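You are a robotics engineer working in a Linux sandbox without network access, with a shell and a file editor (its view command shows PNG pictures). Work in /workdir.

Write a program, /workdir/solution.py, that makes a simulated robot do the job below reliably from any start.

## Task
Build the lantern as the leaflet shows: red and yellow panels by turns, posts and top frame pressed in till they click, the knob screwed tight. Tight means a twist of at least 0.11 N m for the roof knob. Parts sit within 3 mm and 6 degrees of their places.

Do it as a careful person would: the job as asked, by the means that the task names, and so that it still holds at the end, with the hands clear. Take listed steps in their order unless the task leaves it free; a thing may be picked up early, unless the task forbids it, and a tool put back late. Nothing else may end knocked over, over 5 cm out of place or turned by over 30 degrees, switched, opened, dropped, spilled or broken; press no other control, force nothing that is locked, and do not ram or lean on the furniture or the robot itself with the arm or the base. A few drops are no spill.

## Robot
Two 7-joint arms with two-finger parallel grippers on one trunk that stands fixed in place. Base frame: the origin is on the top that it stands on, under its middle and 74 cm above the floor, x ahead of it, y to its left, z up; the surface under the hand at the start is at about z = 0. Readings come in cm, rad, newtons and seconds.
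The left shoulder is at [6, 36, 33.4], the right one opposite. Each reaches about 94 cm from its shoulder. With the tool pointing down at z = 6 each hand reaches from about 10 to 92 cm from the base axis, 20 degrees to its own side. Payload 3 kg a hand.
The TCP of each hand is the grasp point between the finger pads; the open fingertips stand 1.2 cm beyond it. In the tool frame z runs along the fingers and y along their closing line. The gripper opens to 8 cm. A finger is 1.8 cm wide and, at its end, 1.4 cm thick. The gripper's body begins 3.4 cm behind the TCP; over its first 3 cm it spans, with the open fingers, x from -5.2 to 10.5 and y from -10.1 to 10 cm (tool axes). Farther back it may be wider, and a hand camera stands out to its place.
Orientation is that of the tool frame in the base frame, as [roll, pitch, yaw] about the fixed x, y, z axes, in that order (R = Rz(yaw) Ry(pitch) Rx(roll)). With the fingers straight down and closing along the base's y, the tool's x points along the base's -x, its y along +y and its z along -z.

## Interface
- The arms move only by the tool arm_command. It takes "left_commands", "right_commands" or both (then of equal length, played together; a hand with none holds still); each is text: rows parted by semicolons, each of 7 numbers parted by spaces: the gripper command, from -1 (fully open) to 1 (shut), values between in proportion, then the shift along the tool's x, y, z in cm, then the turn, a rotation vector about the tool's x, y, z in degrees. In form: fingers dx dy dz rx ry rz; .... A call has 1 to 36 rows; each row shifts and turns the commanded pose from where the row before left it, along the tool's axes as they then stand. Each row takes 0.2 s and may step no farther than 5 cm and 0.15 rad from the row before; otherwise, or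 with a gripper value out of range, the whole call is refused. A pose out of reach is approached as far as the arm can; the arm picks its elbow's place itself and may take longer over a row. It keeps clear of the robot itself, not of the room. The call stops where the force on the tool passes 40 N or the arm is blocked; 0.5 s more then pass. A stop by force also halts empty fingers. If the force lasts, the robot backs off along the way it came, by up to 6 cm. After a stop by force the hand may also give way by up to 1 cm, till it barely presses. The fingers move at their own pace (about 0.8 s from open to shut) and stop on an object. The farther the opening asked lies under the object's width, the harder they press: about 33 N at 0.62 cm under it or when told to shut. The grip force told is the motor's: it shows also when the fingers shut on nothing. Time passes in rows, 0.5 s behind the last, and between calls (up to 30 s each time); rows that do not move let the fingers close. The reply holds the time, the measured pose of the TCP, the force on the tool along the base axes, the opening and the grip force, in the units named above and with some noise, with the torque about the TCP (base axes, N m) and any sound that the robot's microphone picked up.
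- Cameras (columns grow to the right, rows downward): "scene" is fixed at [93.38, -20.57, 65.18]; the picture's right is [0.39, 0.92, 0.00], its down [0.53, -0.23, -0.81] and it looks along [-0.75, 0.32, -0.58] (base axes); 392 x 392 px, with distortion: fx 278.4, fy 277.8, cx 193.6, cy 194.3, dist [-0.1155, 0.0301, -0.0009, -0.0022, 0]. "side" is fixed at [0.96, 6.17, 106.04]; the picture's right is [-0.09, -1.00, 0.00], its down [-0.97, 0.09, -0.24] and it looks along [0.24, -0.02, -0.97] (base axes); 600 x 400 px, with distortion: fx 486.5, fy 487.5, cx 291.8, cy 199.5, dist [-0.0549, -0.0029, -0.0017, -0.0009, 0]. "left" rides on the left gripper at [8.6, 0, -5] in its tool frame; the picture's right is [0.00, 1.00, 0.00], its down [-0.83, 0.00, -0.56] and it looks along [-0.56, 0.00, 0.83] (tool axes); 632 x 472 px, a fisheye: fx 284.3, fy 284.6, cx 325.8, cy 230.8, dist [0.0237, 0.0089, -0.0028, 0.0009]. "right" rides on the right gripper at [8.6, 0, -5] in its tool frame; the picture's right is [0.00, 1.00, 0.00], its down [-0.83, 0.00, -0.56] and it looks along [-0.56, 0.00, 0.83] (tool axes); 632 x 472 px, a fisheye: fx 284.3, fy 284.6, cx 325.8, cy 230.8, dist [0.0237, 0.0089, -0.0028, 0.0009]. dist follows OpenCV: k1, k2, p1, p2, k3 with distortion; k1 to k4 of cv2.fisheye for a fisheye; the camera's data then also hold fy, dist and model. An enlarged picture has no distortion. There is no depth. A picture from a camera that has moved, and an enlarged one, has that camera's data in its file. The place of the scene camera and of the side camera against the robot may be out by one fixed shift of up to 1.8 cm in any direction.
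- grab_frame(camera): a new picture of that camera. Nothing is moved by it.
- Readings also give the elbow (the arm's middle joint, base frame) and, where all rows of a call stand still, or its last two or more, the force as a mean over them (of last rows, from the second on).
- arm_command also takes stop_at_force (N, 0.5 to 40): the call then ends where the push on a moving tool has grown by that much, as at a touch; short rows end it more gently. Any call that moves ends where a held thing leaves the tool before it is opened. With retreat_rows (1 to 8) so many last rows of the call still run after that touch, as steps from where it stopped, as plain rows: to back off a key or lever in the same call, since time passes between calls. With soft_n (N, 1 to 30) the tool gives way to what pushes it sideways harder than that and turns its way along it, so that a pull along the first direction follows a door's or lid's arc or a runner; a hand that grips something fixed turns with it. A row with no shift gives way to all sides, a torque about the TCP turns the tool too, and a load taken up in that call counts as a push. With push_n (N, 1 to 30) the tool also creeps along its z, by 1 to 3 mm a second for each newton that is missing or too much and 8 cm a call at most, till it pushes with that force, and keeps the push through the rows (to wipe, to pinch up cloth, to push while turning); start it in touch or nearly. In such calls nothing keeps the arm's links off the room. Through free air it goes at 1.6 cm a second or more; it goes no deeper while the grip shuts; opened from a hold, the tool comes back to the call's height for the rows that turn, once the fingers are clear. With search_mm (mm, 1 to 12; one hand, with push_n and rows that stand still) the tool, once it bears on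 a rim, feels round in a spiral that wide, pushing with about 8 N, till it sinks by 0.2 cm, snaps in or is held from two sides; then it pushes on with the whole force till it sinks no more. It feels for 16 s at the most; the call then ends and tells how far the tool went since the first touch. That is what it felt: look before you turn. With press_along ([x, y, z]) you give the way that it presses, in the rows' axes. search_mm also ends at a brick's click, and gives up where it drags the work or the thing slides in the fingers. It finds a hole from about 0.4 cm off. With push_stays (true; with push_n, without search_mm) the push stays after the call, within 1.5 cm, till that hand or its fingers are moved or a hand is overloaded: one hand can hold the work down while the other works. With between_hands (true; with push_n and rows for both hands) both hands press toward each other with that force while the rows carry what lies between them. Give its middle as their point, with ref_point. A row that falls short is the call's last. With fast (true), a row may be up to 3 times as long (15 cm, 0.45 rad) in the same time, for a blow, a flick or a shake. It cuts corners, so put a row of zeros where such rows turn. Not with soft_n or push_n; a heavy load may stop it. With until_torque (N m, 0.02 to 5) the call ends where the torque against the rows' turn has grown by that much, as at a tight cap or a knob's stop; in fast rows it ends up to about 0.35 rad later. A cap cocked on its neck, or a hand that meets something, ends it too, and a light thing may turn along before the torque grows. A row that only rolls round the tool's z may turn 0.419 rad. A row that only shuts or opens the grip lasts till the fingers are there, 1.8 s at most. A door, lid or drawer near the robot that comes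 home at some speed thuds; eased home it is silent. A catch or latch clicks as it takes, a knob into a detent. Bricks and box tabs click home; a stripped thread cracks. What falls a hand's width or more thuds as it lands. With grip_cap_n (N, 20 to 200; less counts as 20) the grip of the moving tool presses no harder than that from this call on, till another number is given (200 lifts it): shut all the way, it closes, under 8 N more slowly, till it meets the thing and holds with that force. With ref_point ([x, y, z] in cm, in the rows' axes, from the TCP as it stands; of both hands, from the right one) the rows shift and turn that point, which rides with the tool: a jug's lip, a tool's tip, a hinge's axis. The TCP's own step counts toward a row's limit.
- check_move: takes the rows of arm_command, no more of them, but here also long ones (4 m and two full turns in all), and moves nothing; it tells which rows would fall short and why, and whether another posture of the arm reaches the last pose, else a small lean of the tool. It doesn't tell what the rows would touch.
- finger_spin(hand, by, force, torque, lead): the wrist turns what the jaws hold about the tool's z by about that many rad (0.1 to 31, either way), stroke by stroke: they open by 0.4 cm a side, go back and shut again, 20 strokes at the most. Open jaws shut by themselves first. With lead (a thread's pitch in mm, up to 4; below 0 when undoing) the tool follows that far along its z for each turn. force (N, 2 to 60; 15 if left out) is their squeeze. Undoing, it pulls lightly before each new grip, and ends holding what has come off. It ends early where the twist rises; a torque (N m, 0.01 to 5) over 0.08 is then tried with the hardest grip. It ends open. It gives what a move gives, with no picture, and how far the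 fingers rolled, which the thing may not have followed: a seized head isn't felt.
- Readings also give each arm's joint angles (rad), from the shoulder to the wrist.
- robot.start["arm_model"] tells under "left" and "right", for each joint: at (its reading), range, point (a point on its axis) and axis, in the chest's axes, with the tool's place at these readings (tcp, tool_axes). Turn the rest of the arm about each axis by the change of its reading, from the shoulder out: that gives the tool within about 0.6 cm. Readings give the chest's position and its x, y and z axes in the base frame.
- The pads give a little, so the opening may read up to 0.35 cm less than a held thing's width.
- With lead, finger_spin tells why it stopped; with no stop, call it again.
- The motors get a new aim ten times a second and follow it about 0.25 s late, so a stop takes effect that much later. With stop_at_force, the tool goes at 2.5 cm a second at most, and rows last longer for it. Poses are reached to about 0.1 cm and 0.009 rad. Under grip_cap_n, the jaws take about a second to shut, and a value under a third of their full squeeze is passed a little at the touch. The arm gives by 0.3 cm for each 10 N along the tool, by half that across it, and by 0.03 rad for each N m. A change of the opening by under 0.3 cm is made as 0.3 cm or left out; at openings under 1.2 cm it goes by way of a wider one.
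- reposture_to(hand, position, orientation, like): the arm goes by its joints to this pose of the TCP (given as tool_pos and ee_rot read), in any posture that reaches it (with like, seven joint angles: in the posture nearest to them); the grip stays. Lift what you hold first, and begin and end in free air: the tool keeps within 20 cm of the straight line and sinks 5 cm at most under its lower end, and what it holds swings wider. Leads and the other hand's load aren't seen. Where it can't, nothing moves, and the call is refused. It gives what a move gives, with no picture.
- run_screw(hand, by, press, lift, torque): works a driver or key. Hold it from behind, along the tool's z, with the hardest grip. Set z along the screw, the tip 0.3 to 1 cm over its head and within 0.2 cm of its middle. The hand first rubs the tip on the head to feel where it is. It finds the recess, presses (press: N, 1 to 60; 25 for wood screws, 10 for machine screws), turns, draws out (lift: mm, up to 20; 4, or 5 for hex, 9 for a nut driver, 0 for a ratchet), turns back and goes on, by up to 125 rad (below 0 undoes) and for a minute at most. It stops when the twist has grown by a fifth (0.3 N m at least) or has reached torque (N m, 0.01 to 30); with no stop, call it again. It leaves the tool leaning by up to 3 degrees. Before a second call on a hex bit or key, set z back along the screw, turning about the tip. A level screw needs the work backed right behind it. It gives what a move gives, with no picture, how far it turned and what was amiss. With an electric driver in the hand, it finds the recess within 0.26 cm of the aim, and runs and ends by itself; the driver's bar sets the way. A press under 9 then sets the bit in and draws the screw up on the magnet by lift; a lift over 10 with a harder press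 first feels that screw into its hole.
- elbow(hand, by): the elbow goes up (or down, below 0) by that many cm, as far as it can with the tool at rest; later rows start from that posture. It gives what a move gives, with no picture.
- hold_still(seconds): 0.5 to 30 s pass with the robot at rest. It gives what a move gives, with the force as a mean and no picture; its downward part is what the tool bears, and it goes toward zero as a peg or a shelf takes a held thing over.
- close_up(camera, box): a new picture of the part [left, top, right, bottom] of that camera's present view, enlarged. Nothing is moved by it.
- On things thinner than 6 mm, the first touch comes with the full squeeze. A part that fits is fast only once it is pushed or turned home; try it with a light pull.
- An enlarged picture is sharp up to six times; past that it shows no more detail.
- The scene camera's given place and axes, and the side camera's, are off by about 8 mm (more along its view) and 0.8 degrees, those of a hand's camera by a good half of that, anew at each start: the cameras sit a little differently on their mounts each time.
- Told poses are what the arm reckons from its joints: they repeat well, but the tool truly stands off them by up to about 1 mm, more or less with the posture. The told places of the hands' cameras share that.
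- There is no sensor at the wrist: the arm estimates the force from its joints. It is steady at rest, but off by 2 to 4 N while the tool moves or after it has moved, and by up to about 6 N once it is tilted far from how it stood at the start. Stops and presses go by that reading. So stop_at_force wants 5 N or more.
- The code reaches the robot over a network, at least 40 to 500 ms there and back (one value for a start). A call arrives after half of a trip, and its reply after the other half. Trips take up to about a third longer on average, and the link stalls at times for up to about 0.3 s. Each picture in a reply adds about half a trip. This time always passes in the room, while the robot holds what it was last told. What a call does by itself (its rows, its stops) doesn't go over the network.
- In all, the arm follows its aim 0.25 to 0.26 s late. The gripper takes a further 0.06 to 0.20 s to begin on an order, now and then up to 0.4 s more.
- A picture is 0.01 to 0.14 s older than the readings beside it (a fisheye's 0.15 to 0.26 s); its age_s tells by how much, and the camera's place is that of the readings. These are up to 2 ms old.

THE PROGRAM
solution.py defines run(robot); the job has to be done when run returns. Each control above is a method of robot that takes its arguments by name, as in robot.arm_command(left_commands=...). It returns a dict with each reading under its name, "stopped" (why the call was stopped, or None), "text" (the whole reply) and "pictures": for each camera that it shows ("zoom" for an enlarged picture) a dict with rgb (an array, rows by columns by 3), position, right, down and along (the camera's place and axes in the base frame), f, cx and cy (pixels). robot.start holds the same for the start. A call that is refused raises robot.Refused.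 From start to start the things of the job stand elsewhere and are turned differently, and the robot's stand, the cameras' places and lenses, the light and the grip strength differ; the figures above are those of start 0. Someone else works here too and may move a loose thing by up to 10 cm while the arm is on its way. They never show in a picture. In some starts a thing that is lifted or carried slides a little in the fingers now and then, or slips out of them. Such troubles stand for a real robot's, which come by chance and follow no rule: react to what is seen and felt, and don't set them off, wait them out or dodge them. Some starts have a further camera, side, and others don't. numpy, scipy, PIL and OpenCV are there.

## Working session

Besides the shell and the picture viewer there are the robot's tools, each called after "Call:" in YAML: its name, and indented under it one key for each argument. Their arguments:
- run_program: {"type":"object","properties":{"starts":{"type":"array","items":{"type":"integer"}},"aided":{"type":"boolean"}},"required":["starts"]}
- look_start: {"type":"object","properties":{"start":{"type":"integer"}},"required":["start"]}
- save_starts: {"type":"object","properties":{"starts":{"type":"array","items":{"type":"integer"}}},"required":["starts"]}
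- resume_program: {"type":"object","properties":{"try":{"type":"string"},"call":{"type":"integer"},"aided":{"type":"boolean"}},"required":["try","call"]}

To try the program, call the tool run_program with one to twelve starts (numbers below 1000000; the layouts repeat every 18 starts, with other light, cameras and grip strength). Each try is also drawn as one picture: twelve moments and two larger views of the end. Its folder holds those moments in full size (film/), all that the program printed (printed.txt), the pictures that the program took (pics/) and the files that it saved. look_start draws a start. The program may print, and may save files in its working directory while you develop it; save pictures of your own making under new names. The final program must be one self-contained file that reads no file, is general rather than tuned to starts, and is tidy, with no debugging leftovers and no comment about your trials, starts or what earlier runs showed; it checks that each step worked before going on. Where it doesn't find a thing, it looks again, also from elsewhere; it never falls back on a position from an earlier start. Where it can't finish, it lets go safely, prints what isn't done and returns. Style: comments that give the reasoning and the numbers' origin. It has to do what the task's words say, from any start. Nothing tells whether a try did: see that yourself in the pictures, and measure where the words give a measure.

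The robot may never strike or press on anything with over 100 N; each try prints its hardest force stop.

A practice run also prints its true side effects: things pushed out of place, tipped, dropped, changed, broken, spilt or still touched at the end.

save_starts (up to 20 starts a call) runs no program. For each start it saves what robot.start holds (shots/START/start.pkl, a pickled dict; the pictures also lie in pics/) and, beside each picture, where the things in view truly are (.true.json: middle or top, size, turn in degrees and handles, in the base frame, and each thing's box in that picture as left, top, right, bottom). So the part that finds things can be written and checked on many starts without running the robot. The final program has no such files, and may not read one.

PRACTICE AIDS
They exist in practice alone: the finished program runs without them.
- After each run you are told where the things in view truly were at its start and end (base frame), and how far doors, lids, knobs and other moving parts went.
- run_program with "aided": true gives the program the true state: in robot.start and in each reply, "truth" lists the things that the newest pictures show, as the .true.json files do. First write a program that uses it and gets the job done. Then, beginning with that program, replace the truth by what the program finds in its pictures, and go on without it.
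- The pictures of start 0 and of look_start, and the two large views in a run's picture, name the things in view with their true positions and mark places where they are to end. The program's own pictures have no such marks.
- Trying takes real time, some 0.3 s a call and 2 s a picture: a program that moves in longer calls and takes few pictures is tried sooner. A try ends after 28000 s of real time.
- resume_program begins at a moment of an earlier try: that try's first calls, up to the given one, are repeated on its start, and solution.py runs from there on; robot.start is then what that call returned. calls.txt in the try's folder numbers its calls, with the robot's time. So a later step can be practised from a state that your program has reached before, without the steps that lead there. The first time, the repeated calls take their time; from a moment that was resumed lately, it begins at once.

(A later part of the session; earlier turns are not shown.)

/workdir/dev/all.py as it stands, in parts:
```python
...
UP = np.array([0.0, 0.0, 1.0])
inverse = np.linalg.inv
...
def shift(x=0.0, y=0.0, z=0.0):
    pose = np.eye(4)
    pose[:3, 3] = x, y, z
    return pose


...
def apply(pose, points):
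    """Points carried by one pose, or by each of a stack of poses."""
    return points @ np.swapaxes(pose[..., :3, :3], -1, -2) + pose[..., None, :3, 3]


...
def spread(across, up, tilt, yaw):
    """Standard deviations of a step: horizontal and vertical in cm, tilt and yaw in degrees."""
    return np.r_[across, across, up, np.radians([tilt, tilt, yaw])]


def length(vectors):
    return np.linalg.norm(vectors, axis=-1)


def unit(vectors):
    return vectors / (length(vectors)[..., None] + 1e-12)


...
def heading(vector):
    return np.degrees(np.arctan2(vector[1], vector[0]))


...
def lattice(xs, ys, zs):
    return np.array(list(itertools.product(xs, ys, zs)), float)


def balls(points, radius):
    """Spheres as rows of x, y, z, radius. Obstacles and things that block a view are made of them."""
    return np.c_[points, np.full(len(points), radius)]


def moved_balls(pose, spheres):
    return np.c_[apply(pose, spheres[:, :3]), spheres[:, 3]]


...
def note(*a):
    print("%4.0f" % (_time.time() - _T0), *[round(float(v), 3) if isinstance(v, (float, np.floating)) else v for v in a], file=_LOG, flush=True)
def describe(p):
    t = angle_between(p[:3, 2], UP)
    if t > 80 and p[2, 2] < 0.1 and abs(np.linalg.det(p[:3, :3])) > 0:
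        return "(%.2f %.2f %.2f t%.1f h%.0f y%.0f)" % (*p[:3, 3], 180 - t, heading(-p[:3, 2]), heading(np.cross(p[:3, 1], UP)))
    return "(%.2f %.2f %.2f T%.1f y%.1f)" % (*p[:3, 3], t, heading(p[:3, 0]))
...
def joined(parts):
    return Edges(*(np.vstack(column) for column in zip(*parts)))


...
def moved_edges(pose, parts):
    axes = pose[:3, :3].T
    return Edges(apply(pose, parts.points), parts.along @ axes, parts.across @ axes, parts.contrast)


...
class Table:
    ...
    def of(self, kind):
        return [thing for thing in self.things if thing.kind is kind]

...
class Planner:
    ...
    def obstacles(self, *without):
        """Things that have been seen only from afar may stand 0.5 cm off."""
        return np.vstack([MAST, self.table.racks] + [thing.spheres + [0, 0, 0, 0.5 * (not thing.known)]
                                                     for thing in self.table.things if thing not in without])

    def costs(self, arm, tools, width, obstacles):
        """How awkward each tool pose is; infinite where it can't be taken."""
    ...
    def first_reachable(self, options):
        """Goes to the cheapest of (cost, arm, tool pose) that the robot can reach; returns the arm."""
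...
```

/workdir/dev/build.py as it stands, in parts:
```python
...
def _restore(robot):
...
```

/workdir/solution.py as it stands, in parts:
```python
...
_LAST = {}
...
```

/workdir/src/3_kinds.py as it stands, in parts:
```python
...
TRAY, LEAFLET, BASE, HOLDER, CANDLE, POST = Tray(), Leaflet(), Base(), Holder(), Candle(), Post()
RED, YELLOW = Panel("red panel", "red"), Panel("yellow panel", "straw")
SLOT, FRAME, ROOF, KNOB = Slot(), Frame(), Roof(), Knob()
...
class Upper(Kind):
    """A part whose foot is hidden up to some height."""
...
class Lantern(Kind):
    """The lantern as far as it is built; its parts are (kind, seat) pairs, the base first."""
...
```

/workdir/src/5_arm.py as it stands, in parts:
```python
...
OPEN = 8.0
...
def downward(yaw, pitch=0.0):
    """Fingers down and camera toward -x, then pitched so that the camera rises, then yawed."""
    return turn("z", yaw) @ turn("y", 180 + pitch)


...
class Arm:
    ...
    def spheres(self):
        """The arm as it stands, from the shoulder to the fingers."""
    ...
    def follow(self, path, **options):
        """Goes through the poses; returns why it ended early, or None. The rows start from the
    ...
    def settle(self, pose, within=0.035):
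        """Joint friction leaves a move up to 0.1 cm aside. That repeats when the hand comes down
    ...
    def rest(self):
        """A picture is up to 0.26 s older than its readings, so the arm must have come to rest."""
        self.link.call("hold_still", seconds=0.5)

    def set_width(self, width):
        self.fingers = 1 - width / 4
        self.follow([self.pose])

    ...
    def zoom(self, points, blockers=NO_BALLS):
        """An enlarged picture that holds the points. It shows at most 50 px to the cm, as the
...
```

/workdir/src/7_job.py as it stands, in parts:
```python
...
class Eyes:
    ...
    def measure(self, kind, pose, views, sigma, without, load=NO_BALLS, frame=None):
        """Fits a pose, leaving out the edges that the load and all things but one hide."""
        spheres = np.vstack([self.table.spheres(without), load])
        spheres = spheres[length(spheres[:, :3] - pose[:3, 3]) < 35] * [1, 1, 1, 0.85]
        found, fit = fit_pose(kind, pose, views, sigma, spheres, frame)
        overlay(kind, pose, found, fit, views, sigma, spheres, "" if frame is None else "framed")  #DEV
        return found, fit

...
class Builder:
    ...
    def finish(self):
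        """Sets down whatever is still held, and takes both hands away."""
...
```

View /workdir/runs/048_start153/film.png

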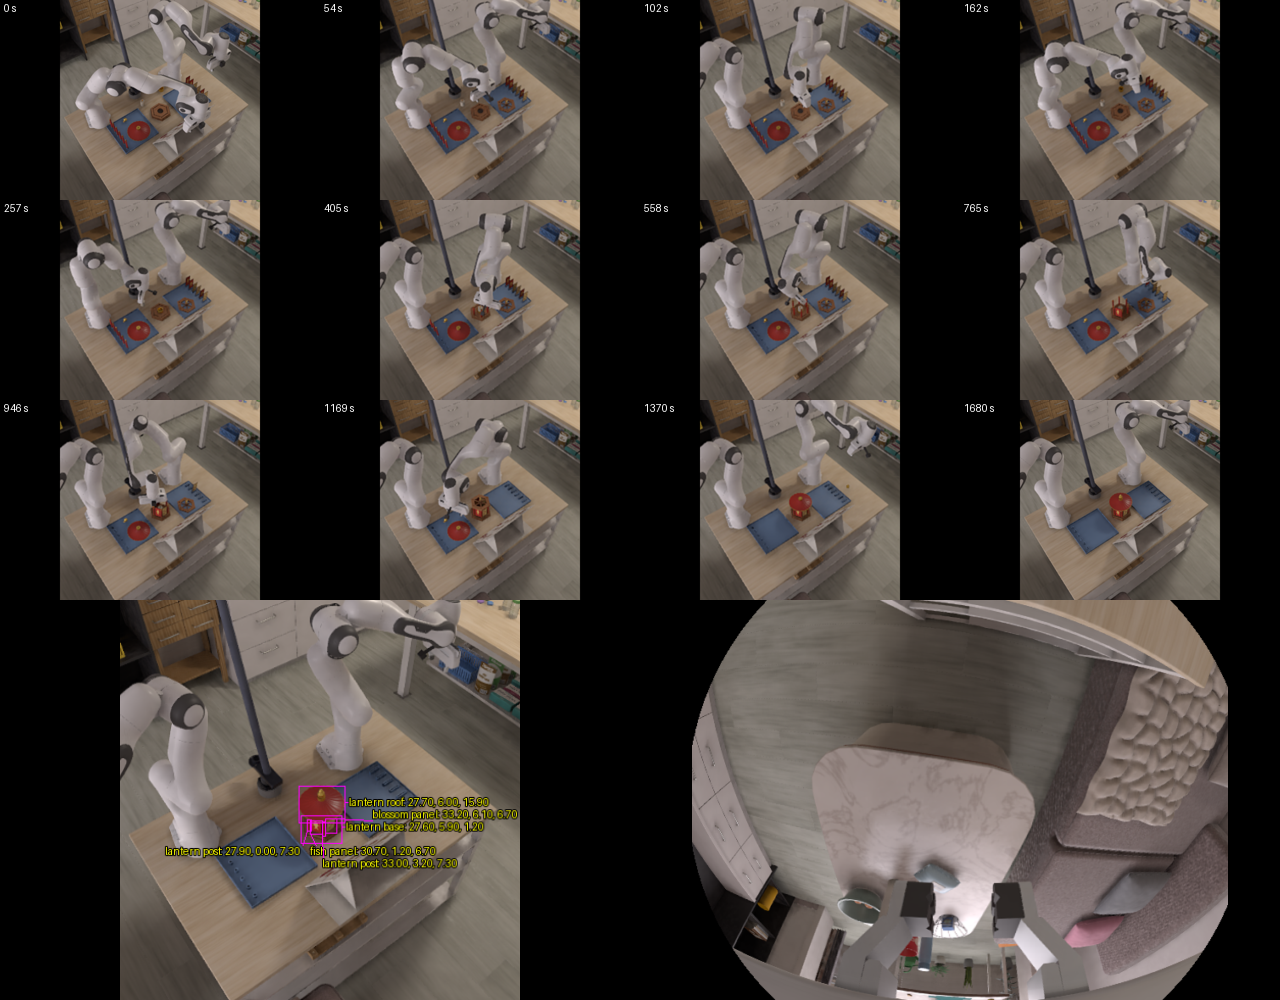

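```bash
cd /workdir && cat src/1_geometry.py | sed -n 1,125p; ls runs/048_start153/cp* | tail -3; tail -3 runs/048_start153/calls.txt
```

```text
"""Builds the hexagonal lantern in the leaflet's order.

    holder, candle, six posts, three red panels, three yellow panels, top frame, roof, knob

Every part goes through the same cycle: find it, measure it from close by, choose an arm and a grip
that suit both the pick and the place, measure it again in the fingers, lower it by feel and check
that it sits. A part that no single grip can bring home is first set down where a better grip is
possible. All seeing is done with the two hand cameras, which are calibrated on the lantern's base.

Lengths are in cm, angles in degrees unless said otherwise, and poses are 4 x 4 matrices.
"""
import heapq
import itertools
from collections import namedtuple

import cv2
import numpy as np
from scipy.optimize import least_squares
from scipy.spatial.distance import cdist
from scipy.spatial.transform import Rotation

RANDOM = np.random.default_rng(0)
UP = np.array([0.0, 0.0, 1.0])
inverse = np.linalg.inv


# ------------------------------------------------------------------------------------------------
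# Poses
# ------------------------------------------------------------------------------------------------

def shift(x=0.0, y=0.0, z=0.0):
    pose = np.eye(4)
    pose[:3, 3] = x, y, z
    return pose


def turn(axis, degrees):
    """A turn about the axis "x", "y" or "z"."""
    i, j = {"x": (1, 2), "y": (2, 0), "z": (0, 1)}[axis]
    cos, sin = np.cos(np.radians(degrees)), np.sin(np.radians(degrees))
    pose = np.eye(4)
    pose[i, i], pose[i, j], pose[j, i], pose[j, j] = cos, -sin, sin, cos
    return pose


def apply(pose, points):
    """Points carried by one pose, or by each of a stack of poses."""
    return points @ np.swapaxes(pose[..., :3, :3], -1, -2) + pose[..., None, :3, 3]


def nudged(pose, step):
    """The pose shifted by step[:3] and turned about its own origin by step[3:] (rad), both in the
    outer frame's axes. A stack of steps gives a stack of poses."""
    step = np.asarray(step, float)
    out = np.broadcast_to(pose, step.shape[:-1] + (4, 4)).copy()
    out[..., :3, :3] = Rotation.from_rotvec(step[..., 3:]).as_matrix() @ pose[:3, :3]
    out[..., :3, 3] += step[..., :3]
    return out


def step_between(start, end):
    """The step with which `nudged` turns one pose into the other."""
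    rotation = Rotation.from_matrix(end[:3, :3] @ start[:3, :3].T)
    return np.r_[end[:3, 3] - start[:3, 3], rotation.as_rotvec()]


def subdivided(poses, distance, degrees):
    """The poses with so many put in between that no step is longer than the limits."""
    out = [poses[0]]
    for start, end in zip(poses, poses[1:]):
        step = step_between(start, end)
        count = 1 + int(max(length(step[:3]) / distance, np.degrees(length(step[3:])) / degrees))
        out += list(nudged(start, np.outer(np.arange(1, count + 1) / count, step)))
    return np.array(out)


def spread(across, up, tilt, yaw):
    """Standard deviations of a step: horizontal and vertical in cm, tilt and yaw in degrees."""
    return np.r_[across, across, up, np.radians([tilt, tilt, yaw])]


def length(vectors):
    return np.linalg.norm(vectors, axis=-1)


def unit(vectors):
    return vectors / (length(vectors)[..., None] + 1e-12)


def angle_between(a, b):
    return np.degrees(np.arccos(np.clip(unit(a) @ unit(b), -1, 1)))


def heading(vector):
    return np.degrees(np.arctan2(vector[1], vector[0]))


def wrapped(degrees, period=360):
    return (degrees + period / 2) % period - period / 2


def circle(radius, height, count, phase=0.0):
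    angles = np.radians(phase + np.arange(count) * 360 / count)
    return np.c_[radius * np.cos(angles), radius * np.sin(angles), np.full(count, float(height))]


def lattice(xs, ys, zs):
    return np.array(list(itertools.product(xs, ys, zs)), float)


def balls(points, radius):
    """Spheres as rows of x, y, z, radius. Obstacles and things that block a view are made of them."""
    return np.c_[points, np.full(len(points), radius)]


def moved_balls(pose, spheres):
    return np.c_[apply(pose, spheres[:, :3]), spheres[:, 3]]


NO_BALLS = np.zeros((0, 4))

runs/048_start153/cp0811.pkl
runs/048_start153/cp0901.pkl
runs/048_start153/cp0952.pkl
1140 1674.5 s check_move
1141 1676.1 s arm_command
1142 1680.0 s reposture_to
```

```bash
cd /workdir && sed -n 60,260p src/2_vision.py
```

```text
def hidden(eye, points, spheres):
    """Which points lie behind one of the spheres, as seen from the eye."""
    rays, centres = points - eye, spheres[:, :3] - eye
    along = unit(rays) @ centres.T
    missed_by = (centres ** 2).sum(1) - along ** 2
    in_front = (along > 0) & (along < length(rays)[:, None] - spheres[:, 3])
    return (in_front & (missed_by < spheres[:, 3] ** 2)).any(1)


# Points on a model's edges, the edge's direction there, the way across it, and the weights of
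# red, green and blue whose sum rises that way.
Edges = namedtuple("Edges", "points along across contrast")

# Weights for the contrasts that occur. Each uses the colour that the inner side lacks the most.
OFF_GOLD = (-0.5, -0.5, 1.0)
OFF_RED = (-1.0, 1.0, 0.0)          # also off the red-brown wood
OFF_WARM = (-1.0, 0.0, 1.0)
OFF_DARK = (0.4, 0.4, 0.2)
OFF_DARK_RIM = (-0.3, 0.7, 0.3)
ONTO_RED = (1.0, -1.0, 0.0)


def edges(points, along, across, contrast):
    return Edges(points, *(np.broadcast_to(np.asarray(v, float), points.shape)
                           for v in (along, across, contrast)))


def joined(parts):
    return Edges(*(np.vstack(column) for column in zip(*parts)))


def chosen(parts, keep):
    return Edges(*(column[keep] for column in parts))


def moved_edges(pose, parts):
    axes = pose[:3, :3].T
    return Edges(apply(pose, parts.points), parts.along @ axes, parts.across @ axes, parts.contrast)


def ring(radius, height, contrast, count=16):
    out = circle(1, 0, count)
    return edges(circle(radius, height, count), np.cross(UP, out), out, contrast)


def line(start, end, across, contrast, count=8):
    start, end = np.array(start, float), np.array(end, float)
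    return edges(np.linspace(start, end, count), unit(end - start), across, contrast)


def sixfold(*parts):
    return joined([moved_edges(turn("z", 60 * k), part) for k in range(6) for part in parts])


def silhouette(profile, eye, contrast, hexagon=False):
    """The outline of a turned solid, or of a hexagonal one with corners on its x axis, as seen from
    the eye. The profile lists (radius, height) from the bottom up."""
    radii, heights = np.array(profile, float).T
    if hexagon:
        parts = [sixfold(line([0.95 * r, 0.0866 * r, h], [0.55 * r, 0.7794 * r, h], UP, contrast))
                 for r, h in profile]
    else:
        parts = [ring(r, h, contrast, int(np.clip(24 * r, 12, 60))) for r, h in profile if r > 0.1]
        for (r0, h0), (r1, h1) in zip(profile, profile[1:]):
            # A cone's two outline generators are where a plane through the eye touches it.
            cosine = (r0 + (r1 - r0) * (eye[2] - h0) / (h1 - h0)) / (length(eye[:2]) + 1e-9)
            for side in (-1, 1) if abs(cosine) < 1 and h1 - h0 > 0.2 else ():
                around = heading(eye) + side * np.degrees(np.arccos(cosine))
                low, high = circle(r0, h0, 1, around)[0], circle(r1, h1, 1, around)[0]
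                parts.append(line(0.9 * low + 0.1 * high, 0.1 * low + 0.9 * high, UP, contrast,
                                  int(np.clip(3 * (h1 - h0), 3, 24))))
    points, along, _, weights = joined(parts)
    sight = unit(points - eye)
    across = unit(np.cross(along, sight))
    depths = np.sinh(np.linspace(-6, 6, 161)) * 0.05      # dense near the edge, out to 10 cm

    def strikes(side):
        ray = (points + side * across)[:, None] + sight[:, None] * depths[:, None]
        radius = length(ray[..., :2])
        if hexagon:
            radius = (ray @ circle(1 / 0.866, 0, 6, 30).T).max(-1)
        return (radius < np.interp(ray[..., 2], heights, radii, left=-1, right=-1)).any(1)

    # A candidate is on the outline if a ray just to one side strikes the solid and the other misses.
    ahead, behind = strikes(0.03), strikes(-0.03)
    return chosen(Edges(points, along, across * np.where(ahead, -1, 1)[:, None], weights), ahead != behind)


# step: the fitted parameters; doubt: their standard deviations; share: the part of the visible
# model edges that the pictures confirm; count: how many edge points do so.
Fit = namedtuple("Fit", "step doubt share count")

EDGE_MIN = 0.06         # the least relative colour change that counts as an edge; grain gives 0.02
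EDGE_NOISE = 3.0        # px; well above the scatter, as model errors are shared by many points


def edge_responses(view, pixels, normals, contrast, reach, signed):
    """How strongly each edge shows at offsets of -reach ... reach px along its normal."""
    offsets = np.arange(-reach - 1.5, reach + 1.51, 0.5)
    track = pixels[:, None] + offsets[:, None] * normals[:, None]
    beside = (normals[:, ::-1] * [-1, 1])[:, None]
    colours = sum(sample(view.rgb, track + k * beside) for k in (-2, 0, 2))
    # Dividing by the local mean makes the response independent of the light, while a step in it
    # stays symmetric, so that its middle is the edge.
    mean = cv2.blur(colours, (25, 1), borderType=cv2.BORDER_REPLICATE)[:, 3:-3]
    change = ((colours[:, 6:] - colours[:, :-6]) / mean * contrast[:, None]).sum(2)
    return change if signed else np.abs(change)


def best_basin(votes, slopes):
    """The parameters, in sigmas, that put the most edge points on their votes. A population narrows
    in from coarse to fine; half of its steps slide a single edge far while the others stay put."""
    count, rows, centre = slopes.shape[1], np.arange(len(votes)), votes.shape[1] // 2
    slides = unit(slopes @ inverse(np.eye(count) + slopes.T @ slopes))
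    elite = np.zeros((1, count))
    for scatter in 1.3 * 0.6 ** np.arange(12):
        slack = 2 * int(max(1.0, 0.3 * scatter * np.median(length(slopes)))) + 1
        widened = cv2.blur(cv2.dilate(votes, np.ones((1, slack))), (slack, 1))
        steps = np.vstack([scatter * RANDOM.normal(size=(600, count)),
                           1.3 * RANDOM.normal(size=(600, 1)) * RANDOM.choice(slides, 600)])
        tries = np.vstack([elite, RANDOM.choice(elite, len(steps)) + steps])
        columns = np.clip(np.rint(2 * tries @ slopes.T).astype(int) + centre, 0, 2 * centre)
        elite = tries[np.argsort(0.004 * (tries ** 2).sum(1) - widened[rows, columns].mean(1))[:20]]
    return elite[0]


def fit_edges(kind, views, placing, sigma, spheres=NO_BALLS):
    """Fits the parameters of `placing(step, view)`, the kind's pose in the view's camera frame.

    `sigma` tells how far each parameter may be off. A random search over that range finds the
    basin, so that no edge is taken for its neighbour; Gauss-Newton rounds then finish."""
    count = len(sigma)

    def measure(scaled, reach):
        """Per edge point: its responses, and how far (px) one sigma of each parameter moves it."""
        responses, slopes = [], []
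        for view in views:
            local = placing(scaled * sigma, view)
            model = kind.outline(inverse(local)[:3, 3])
            seen = view.inside(view.pixels(apply(local, model.points)))
            seen &= view.sees(apply(view.pose @ local, model.points), spheres)
            if not seen.any():
                continue
            points, along, across, contrast = chosen(model, seen)
            pixels, ahead, outside = (view.pixels(apply(local, points + 0.01 * d))
                                      for d in (0, along, across))
            normals = unit((ahead - pixels)[:, ::-1] * [1, -1])
            normals *= np.sign(((outside - pixels) * normals).sum(1))[:, None]
            probes = np.array([placing((scaled + 0.01 * e) * sigma, view) for e in np.eye(count)])
            slopes.append(((view.pixels(apply(probes, points)) - pixels) * normals).sum(2).T / 0.01)
            responses.append(edge_responses(view, pixels, normals, contrast, reach, kind.signed))
        return (np.vstack(responses), np.vstack(slopes)) if slopes else (None, None)

    scaled, reach = np.zeros(count), 90
    failure = Fit(scaled, sigma, 0.0, 0)
    responses, slopes = measure(scaled, reach)
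    if responses is None:
        return failure
    scaled = best_basin(np.clip(responses / (4 * EDGE_MIN) - 0.2, 0, 1).astype(np.float32), slopes)
    for reach in (8, 5, 4, 3):
        responses, slopes = measure(scaled, reach)
        if responses is None:
            return failure
        offsets = np.arange(-reach, reach + 0.1, 0.5)
        peak = 1 + np.argmax((responses * np.exp(-0.5 * (offsets / reach) ** 2))[:, 1:-1], 1)
        before, top, after = (responses[np.arange(len(peak)), peak + k] for k in (-1, 0, 1))
        found = offsets[peak] + 0.5 * np.clip((before - after) / (2 * (before - 2 * top + after) - 1e-9), -1, 1)
        change = np.zeros(count)
        for _ in range(6):
            error = found - slopes @ change
            weight = (top > EDGE_MIN) / (1 + (error / (0.25 * reach)) ** 2) / EDGE_NOISE ** 2
            normal = slopes.T @ (weight[:, None] * slopes) + np.eye(count)
            change = np.linalg.solve(normal, slopes.T @ (weight * found) - scaled)
        scaled = scaled + change
    good = (top > EDGE_MIN) & (np.abs(error) < 1.5)
    return Fit(scaled * sigma, np.sqrt(np.diag(inverse(normal))) * sigma, good.mean(), int(good.sum()))


def fit_pose(kind, pose, views, sigma, spheres=NO_BALLS, frame=None):
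    """The kind's pose near the given one that fits the views best, and the fit itself.

    `sigma` holds for the frame, by default a level one at the part's foot and turned with it. An
    arm's true place is off by up to 0.1 cm with its posture, so each further view may shift by that."""
    if frame is None:
        frame = shift(*pose[:3, 3]) @ turn("z", heading(pose[:3, 0]))
    within = inverse(frame) @ pose

    def stepped(step):
        return frame @ nudged(np.eye(4), step[:6]) @ within

    def placing(step, view):
        shifts = np.r_[0, 0, 0, step[6:]].reshape(-1, 3)
        return inverse(view.pose) @ shift(*shifts[views.index(view)]) @ stepped(step)

    fit = fit_edges(kind, views, placing, np.r_[sigma, np.full(3 * len(views) - 3, 0.1)], spheres)
    return stepped(fit.step), fit
```

```bash
cd /workdir && sed -n 1,215p src/4_finding.py
```

```text
# ------------------------------------------------------------------------------------------------
# Finding things by their colours
# ------------------------------------------------------------------------------------------------

SEEN = 0.3          # colour score; true finds reach 0.35 to 0.9


def chroma(rgb):
    """Log ratios of red and blue to green, which light and shade leave alone."""
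    return np.log(rgb[..., ::2] / rgb[..., 1:2])


def table_chroma(views):
    """The bare table's colour, against which a camera's colour cast is taken out. It is the
    commonest colour in front of the robot, at the table's height."""
    spots, found = lattice(np.arange(5, 60, 2), np.arange(-60, 61, 2), [0]), []
    for view in views:
        pixels = view.project(spots)
        found.append(chroma(sample(view.rgb, pixels[None])[0][view.usable(pixels)]))
    found = np.vstack(found)
    peers = [(length(found - colour) < 0.04).sum() * (colour[0] > colour[1]) for colour in found[::5]]
    typical = found[::5][np.argmax(peers)]
    return np.median(found[length(found - typical) < 0.08], axis=0)


def colour_maps(view, table):
    """For each colour a picture that runs from -1 (surely not) over 1 (it) to 2 (vividly it). The
    limits lie halfway between the measured colours of the parts, relative to the table's."""
    red, blue = np.moveaxis(chroma(view.rgb) - table.astype(np.float32), -1, 0)
    cool = blue - red
    maps = {"blue": (cool - 0.42) / 0.12,
            "red": (red - 0.45) / 0.12,
            "brown": (0.13 - np.hypot(red - 0.25, blue + 0.16)) / 0.06,
            "gold": np.minimum(-blue - 0.33, 0.55 - red) / 0.1,
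            "amber": (-blue - 0.14) / 0.08,
            "straw": (0.11 - np.hypot(red - 0.06, blue + 0.18)) / 0.05,
            "pale": np.minimum((cool - 0.05) / 0.04, (0.4 - cool) / 0.1)}
    rows, columns = np.indices(red.shape)
    usable = view.usable(np.dstack([columns, rows])) & ~covered(view, view.blockers)
    return {name: np.clip(value, -1, 2) * usable for name, value in maps.items()}


def covered(view, spheres):
    """The part of the picture that the spheres cover."""
    mask = np.zeros(view.rgb.shape[:2], np.uint8)
    rays = spheres[:, :3] - view.eye
    near = (unit(rays) @ view.pose[:3, 2] > 0.1) & (length(rays) > spheres[:, 3])
    radii = view.picture["f"] * (spheres[:, 3] + 0.4) / length(rays)
    for pixel, radius in zip(view.project(spheres[near, :3]), radii[near]):
        cv2.circle(mask, (int(pixel[0]), int(pixel[1])), int(1.1 * radius) + 1, 1, -1)
    return mask > 0


def around(point, radius=13):
    """The area in which a thing is sought first: it may have been moved by 10 cm."""
    return [(middle - radius, middle + radius) for middle in point[:2]]


class Search:
    """Scores poses of one kind against the colours in some views.

    Where a known thing covers the picture nothing speaks against a pose, since the thing may hide
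    it. Only a vivid colour speaks for it there, and none that the thing has itself."""

    def __init__(self, kind, views, known):
        self.kind, self.marks, self.layers = kind, kind.marks, []
        for view in views:
            maps = {colour: np.minimum(view.colours[colour], 1) for colour, _, _ in kind.marks}
            pieces = [(other, covered(view, moved_balls(pose, other.spheres)))
                      for thing in known if thing.kind is not TRAY for other, pose in thing.pieces]
            for colour, image in maps.items():
                for other, mask in sorted(pieces, key=lambda piece: colour in piece[0].colours):
                    image[mask] = np.maximum(view.colours[colour][mask] - 1, 0) * (colour not in other.colours)
            self.layers.append((view, maps))

    def agreements(self, poses):
        """For each group of marks, how well the views bear it out at each pose: from -1 to 1."""
        trusts = [np.minimum(1, 40 / length(poses[:, :3, 3] - view.eye)) ** 2 * self.kind.facing(poses, view.eye)
                  for view, _ in self.layers]
        for colour, sign, points in self.marks:
            marks, total, weight = apply(poses, points), 0, 0.1
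            for (view, maps), trust in zip(self.layers, trusts):
                value = sample(maps[colour], view.project(marks))
                total = total + trust * sign * value.mean(1)
                weight = weight + trust * (0.25 + 0.75 * (value != 0).mean(1))
            yield total / weight

    def scores(self, poses):
        """About 1 for a pose that all views confirm; 0 or less where there is nothing."""
        groups = list(self.agreements(poses.astype(np.float32)))
        # Bare table meets every "should not", so the worst group of marks counts for half.
        return (np.min(groups, axis=0) + np.mean(groups, axis=0)) / 2

    def refine(self, poses, sigma, rounds=7, brood=500):
        """The best pose near the given ones, by a random search that narrows, and its score."""
        for k in range(rounds):
            parents = poses[RANDOM.integers(len(poses), size=brood)]
            steps = RANDOM.normal(size=(brood, 6)) * sigma * 0.7 ** k
            children = parents.copy()
            children[:, :3, :3] = Rotation.from_rotvec(steps[:, 3:]).as_matrix() @ parents[:, :3, :3]
            children[:, :3, 3] += steps[:, :3] + (parents - children)[:, :3, :3] @ self.kind.middle
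            poses = np.vstack([poses, children])
            scores = self.scores(poses)
            poses = poses[np.argsort(-scores)[:10]]
        return poses[0], scores.max()

    def seeds(self, spots, rests, yaws=None):
        """For each rest pose in each direction: the 20 best of all spots for it, and their scores."""
        for rest in rests:
            period = self.kind.period if abs(rest[2, 2]) > 0.9 else 360
            for yaw in yaws or np.arange(0, max(period, 1), 15):
                poses = np.repeat([turn("z", yaw) @ self.kind.centred(rest)], len(spots), 0)
                poses[:, :3, 3] += spots
                scores = self.scores(poses)
                top = np.argsort(-scores)[:20]
                yield poses[top], scores[top]

    def best(self, spots, rests, yaws=None):
        poses, scores = map(np.concatenate, zip(*self.seeds(spots, rests, yaws)))
        size = np.ptp(self.kind.spheres[:, :2], axis=0).max()
        return self.refine(poses[np.argsort(-scores)[:20]], spread(0.4 + 0.03 * size, 0, 0, 8))


def patch_near(view, image, point, radius):
    """Pixels along the border of the main patches of a colour round a point, and their area in cm2."""
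    scale, centre = view.picture["f"] / length(point - view.eye), view.project(point)
    mask = cv2.morphologyEx((image > 0.2).astype(np.uint8), cv2.MORPH_OPEN, np.ones((3, 3)))
    borders = [border[:, 0] for border in cv2.findContours(mask, cv2.RETR_EXTERNAL, cv2.CHAIN_APPROX_NONE)[0]]
    areas = np.array([cv2.contourArea(border) / scale ** 2 * (length(border.mean(0) - centre) < radius * scale)
                      for border in borders] + [0])
    main = np.flatnonzero(areas > max(0.15, 0.2 * areas.max()))
    if not len(main):
        return None, 0
    border = np.vstack([borders[k] for k in main])
    return border[np.linspace(0, len(border) - 1, 24).astype(int)], areas[main].sum()


class CloseSearch(Search):
    """A search for a part whose place is roughly known, but which may lie anyhow.

    From some sides the marks beside a small part lie in front of it. So these are left out, and a
    pose has to account for the part's whole patch of colour instead."""

    def __init__(self, thing, views, table):
        kind = thing.kind
        super().__init__(kind, views, [other for other in table.things if other is not thing])
        self.table, self.guess = table, apply(thing.pose, kind.marks[0][2]).mean(0)
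        radius = 2 + 0.6 * np.ptp(kind.marks[0][2], axis=0).max()
        patches = [(view, *patch_near(view, maps[kind.marks[0][0]], self.guess, radius)) for view, maps in self.layers]
        largest = max(area for _, _, area in patches)
        self.borders = [(view, border) for view, border, area in patches if area > 0.15 * largest and kind.small]
        if self.borders:
            self.marks = kind.marks[:1]

    def agreements(self, poses):
        yield from super().agreements(poses)
        centres, misses = apply(poses, self.kind.spheres[:, :3]), []
        for view, border in self.borders:
            apart = cdist(view.project(centres).reshape(-1, 2), border).reshape(len(poses), -1, len(border))
            apart *= (length(centres - view.eye) / view.picture["f"])[..., None]
            misses.append(np.clip((apart - self.kind.spheres[:, 3:]).min(1), 0, 1.5).mean(1))
        if misses:
            yield 1 - 3 * np.mean(misses, axis=0)

    def askew(self, anchor):
        """The best poses that differ from one another, however turned: a part may lean on another thing."""
        poses = np.tile(np.eye(4), (3000, 1, 1))
        poses[:, :3, :3] = Rotation.random(len(poses), random_state=RANDOM).as_matrix()
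        poses[:, :3, 3] = anchor - apply(poses, self.marks[0][2]).mean(1)
        poses = poses[np.argsort(-self.scores(poses))]
        for _ in range(4):
            yield self.refine(poses[:1], spread(0.6, 0.6, 10, 10), 9, 200)
            alike = poses[:, :3, 2] @ poses[0, :3, 2] > 0.9
            poses = poses[~(alike & (np.abs(poses[:, :3, 1] @ poses[0, :3, 1]) > (0.9 if self.kind.period else -1)))]

    def candidates(self):
        """Likely poses, the best first, each with how far it may be off. Lying level counts for more."""
        # The anchor is the point in space that shows in the middle of the patches.
        anchor = least_squares(lambda point: np.concatenate(
            [point - self.guess] + [view.project(point) - border.mean(0) for view, border in self.borders]), self.guess).x
        seeds = list(self.seeds(self.table.spots(*around(anchor, 3.5), 0.5), self.kind.rests))
        top = max(scores[0] for _, scores in seeds)
        found = [(*self.refine(poses, spread(0.3, 0, 0, 4), 4, 100), spread(0.3, 0.08, 0.7, 5))
                 for poses, scores in seeds if scores[0] > top - 0.3]
        found += [(pose, score - 0.1, spread(0.4, 0.4, 5, 5)) for pose, score in self.askew(anchor)]
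        found.sort(key=lambda entry: -entry[1])
        return [(pose, sigma) for pose, score, sigma in found[:30] if score > found[0][1] - 0.2]


class Blot(Kind):
    """Just a bit of a kind's colour, at any height: that shows however the part has come to lie."""
    spheres = balls(np.zeros((1, 3)), 0.3)
    rests = [shift(0, 0, height) for height in (1, 2.5, 4, 6, 9, 13)]

    def __init__(self, kind):
        self.marks = [(kind.marks[0][0], 1, circle(0.25, 0, 3))]


class Thing:
    def __init__(self, kind, pose, known=False):
        self.kind, self.pose = kind, pose
        self.known = known          # its pose is known well enough to choose a grip
        self.set_down = 0           # how often it has been set down for a new grip
        self.stuck = 0              # how often no grip could move it
        self.failed = []            # the arms and tool poses with which it went wrong
        self.perch = None           # its place on the lantern, if it fell while over that

    @property
    def spheres(self):
        return moved_balls(self.pose, self.kind.spheres)

    @property
    def pieces(self):
        """The kinds and poses of the parts that it is made of."""
```

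```bash
cd /workdir && cat > dev/b2.txt <<'E'

def _end_state(robot):
    b = _restore(robot); t = b.table
    for k in t.of(KNOB): t.things.remove(k)
    t.lantern.kind = Lantern((*t.lantern.kind.parts, (KNOB, shift(0, 0, 18.2))))
    t.racks = balls(np.vstack([*apply(np.array(t.stands[POST]), UP[None]), *apply(np.array(t.stands[RED]), SLOT.spheres[:, :3])]), 0.7)
    b.planner.busy = set()
    for a in b.arms: a.fingers = -1.0
    _LAST["on"] = True
    return b
E
cat dev/b2.txt > /tmp/b2.py; cat >> /tmp/b2.py <<'E'

def touching(tools, panel, out, height):
    tools = np.array(tools)
    tools[:, :3, 3] = 0
    tips = apply(tools, lattice([-0.9, 0.9], [-1.4, 1.4], [1.2]))
    tools[:, :3, 3] = panel[:3, 3] + height * UP - tips.mean(1) + np.outer(0.1 + ((tips.mean(1)[:, None] - tips) @ out).max(1), out)
    return tools

class Whole(Kind):
    name = "whole"
    def __init__(self, parts): self.parts_ = [(k, s) for k, s in parts if k in (BASE, POST, ROOF)]
    def outline(self, eye):
        return joined([moved_edges(seat, kind.outline(apply(inverse(seat), eye[None])[0])) for kind, seat in self.parts_])

def run(robot):
    b = _end_state(robot); L, pl = b.table.lantern, b.planner
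    H = 6.0
    for kind, seat in [p for p in L.kind.parts if isinstance(p[0], Panel)]:
        panel = L.pose @ seat; out = unit((panel - L.pose)[:3, 3] * [1, 1, 0])
        tools = touching([downward(heading(out) + s + 180 * (p < 0), p) for s in (-40, -25, 25, 40) for p in (-75, -65, -55, -45, 55, 65, 75)], panel, out, H)
        backs = np.array([shift(*-8 * unit(t[:3, 2] * [1, 1, 0])) @ t for t in tools])
        own = np.vstack([moved_balls(L.pose @ s, k.spheres) for k, s in L.kind.parts if s is not seat])
        options = []
        for arm in b.arms:
            c = pl.costs(arm, tools, 0, np.vstack([pl.obstacles(L), own])) + pl.costs(arm, backs, OPEN, pl.obstacles()) + (arm not in pl.busy)
            note("COSTS", arm.name, round(heading(out)), c.reshape(4, -1).round(1).tolist())
            options += [(x, arm, t) for x, t in zip(c, backs)]
        try: arm = pl.first_reachable(options)
        except Setback as e: note("NO WAY", e); continue
        arm.set_width(0); arm.rest()
        view = b.eyes.zoom(arm, L.spheres[L.spheres[:, 2] < 14])
        pose, fit = b.eyes.measure(Whole(L.kind.parts), L.pose, [view], spread(0.3, 0.08, 0.2, 3), None)
        if fit.share > 0.45: L.pose = pose
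        panel = L.pose @ seat; out = unit((panel - L.pose)[:3, 3] * [1, 1, 0])
        own = np.vstack([moved_balls(L.pose @ s, k.spheres) for k, s in L.kind.parts if s is not seat])
        sg = np.r_[0.1, 0.05, 0.1, np.radians([3, 0.3, 0.5])]
        pp, fit = b.eyes.measure(Upper(kind, 1.2), panel, [view], sg, L, own)
        lean = np.degrees(pp[:3, 2] @ out)
        T = [o for o in view.truth if "panel" in o["name"] and length(np.array(o["centre"][:2]) - panel[:2, 3]) < 1.5][0]
        true = T["tilt"] * np.sign((np.array(T["centre"][:2]) - panel[:2, 3]) @ out[:2])
        note("PANEL", arm.name, describe(arm.pose), "lean", lean, "true", true, np.degrees(fit.doubt[3]))
        back = arm.pose; tool = touching([back], panel, out, H)[0]; d = -unit(tool[:3, 2] * [1, 1, 0]); d = d / (d @ out)
        at = lambda x: shift(*x * d) @ tool
        if abs(true) > 2:
            arm.follow([at(1.5)]); arm.settle(at(1.5), 0.06)
        if true > 2:
            for x in (0.8, 0.6, 0.45, 0.3, 0.15, 0.0):
                arm.follow([at(x)]); note("  push", x, (arm.pose - tool)[:3, 3] @ out)
            arm.follow([back])
        elif true < -2:
            for x in (-0.7, -0.9, -1.2):
                arm.follow([at(x + 0.6)]); arm.follow([at(x + 0.3)]); arm.follow([at(x)]); note("  push", x, (arm.pose - tool)[:3, 3] @ out)
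                arm.follow([at(2.5)]); arm.rest(); note("  flicked")
                T = [o for o in b.link.readings["truth"] if "panel" in o["name"] and length(np.array(o["centre"][:2]) - panel[:2, 3]) < 1.5]
                if T and (T[0]["tilt"] < 2 or (np.array(T[0]["centre"][:2]) - panel[:2, 3]) @ out[:2] > 0): break
            arm.follow([back])
        arm.set_width(OPEN)
    b.finish()
E
python3 dev/build.py resume 048_start153 952 /tmp/b2.py
```

```text
2665 lines
```

Call:
resume_program:
  try: "048_start153"
  call: 1142
  aided: true

```text
start 153: the program ran to its end; ended at 1809 s after 93 calls; force stops 0; side effects: none; picture: runs/049_start153/film.png
truly, at the start (base frame, cm): lantern base middle [27.5, 5.7, 1.2], turned -88.0 degrees; candle holder middle [9.4, 20.1, 1.4], turned -74.0 degrees; battery candle middle [12.9, -0.9, 3.5], turned -32.0 degrees; fish panel middle [19.4, 40.5, 6.1], turned -90.0 degrees; blossom panel middle [28.1, 40.5, 6.1], turned -90.0 degrees; fish panel middle [23.6, 40.5, 6.1], turned -90.0 degrees; blossom panel middle [32.3, 40.5, 6.1], turned -90.0 degrees; fish panel middle [36.5, 40.5, 6.1], turned -90.0 degrees; blossom panel middle [40.4, 40.5, 6.1], turned -90.0 degrees; lantern roof middle [31.5, -17.2, 2.9], turned -90.0 degrees; lantern post middle [17.5, -31.5, 6.7], turned -90.0 degrees; lantern post middle [21.7, -31.5, 6.7], turned -90.0 degrees; lantern post middle [25.9, -31.5, 6.7], turned -90.0 degrees; lantern post middle [30.1, -31.5, 6.7], turned -90.0 degrees; lantern post middle [34.3, -31.5, 6.7], turned -90.0 degrees; lantern post middle [38.5, -31.5, 6.7], turned -90.0 degrees
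truly, at the end (base frame, cm): lantern base middle [27.6, 6.0, 1.2], turned -88.0 degrees; battery candle middle [27.6, 6.0, 5.0], turned 180.0 degrees; fish panel middle [22.8, 5.8, 6.7], turned 92.0 degrees; blossom panel middle [24.8, 10.4, 6.7], turned -148.0 degrees; fish panel middle [30.0, 10.6, 6.7], turned -27.0 degrees; blossom panel middle [25.1, 1.2, 6.7], turned -28.0 degrees; fish panel middle [30.4, 1.7, 6.7], turned -148.0 degrees; blossom panel middle [33.2, 6.1, 6.7], turned -88.0 degrees; lantern roof middle [27.7, 6.0, 15.9], turned 108.0 degrees; lantern post middle [22.3, 8.7, 7.3], turned 153.0 degrees; lantern post middle [27.4, 11.9, 7.3], turned -133.0 degrees; lantern post middle [22.6, 2.7, 7.3], turned 169.0 degrees; lantern post middle [32.7, 9.2, 7.3], turned 168.0 degrees; lantern post middle [33.0, 3.2, 7.3], turned 168.0 degrees; lantern post middle [27.9, 0.0, 7.3], turned -27.0 degrees; top frame middle [27.6, 6.0, 15.8], turned -147.0 degrees
```

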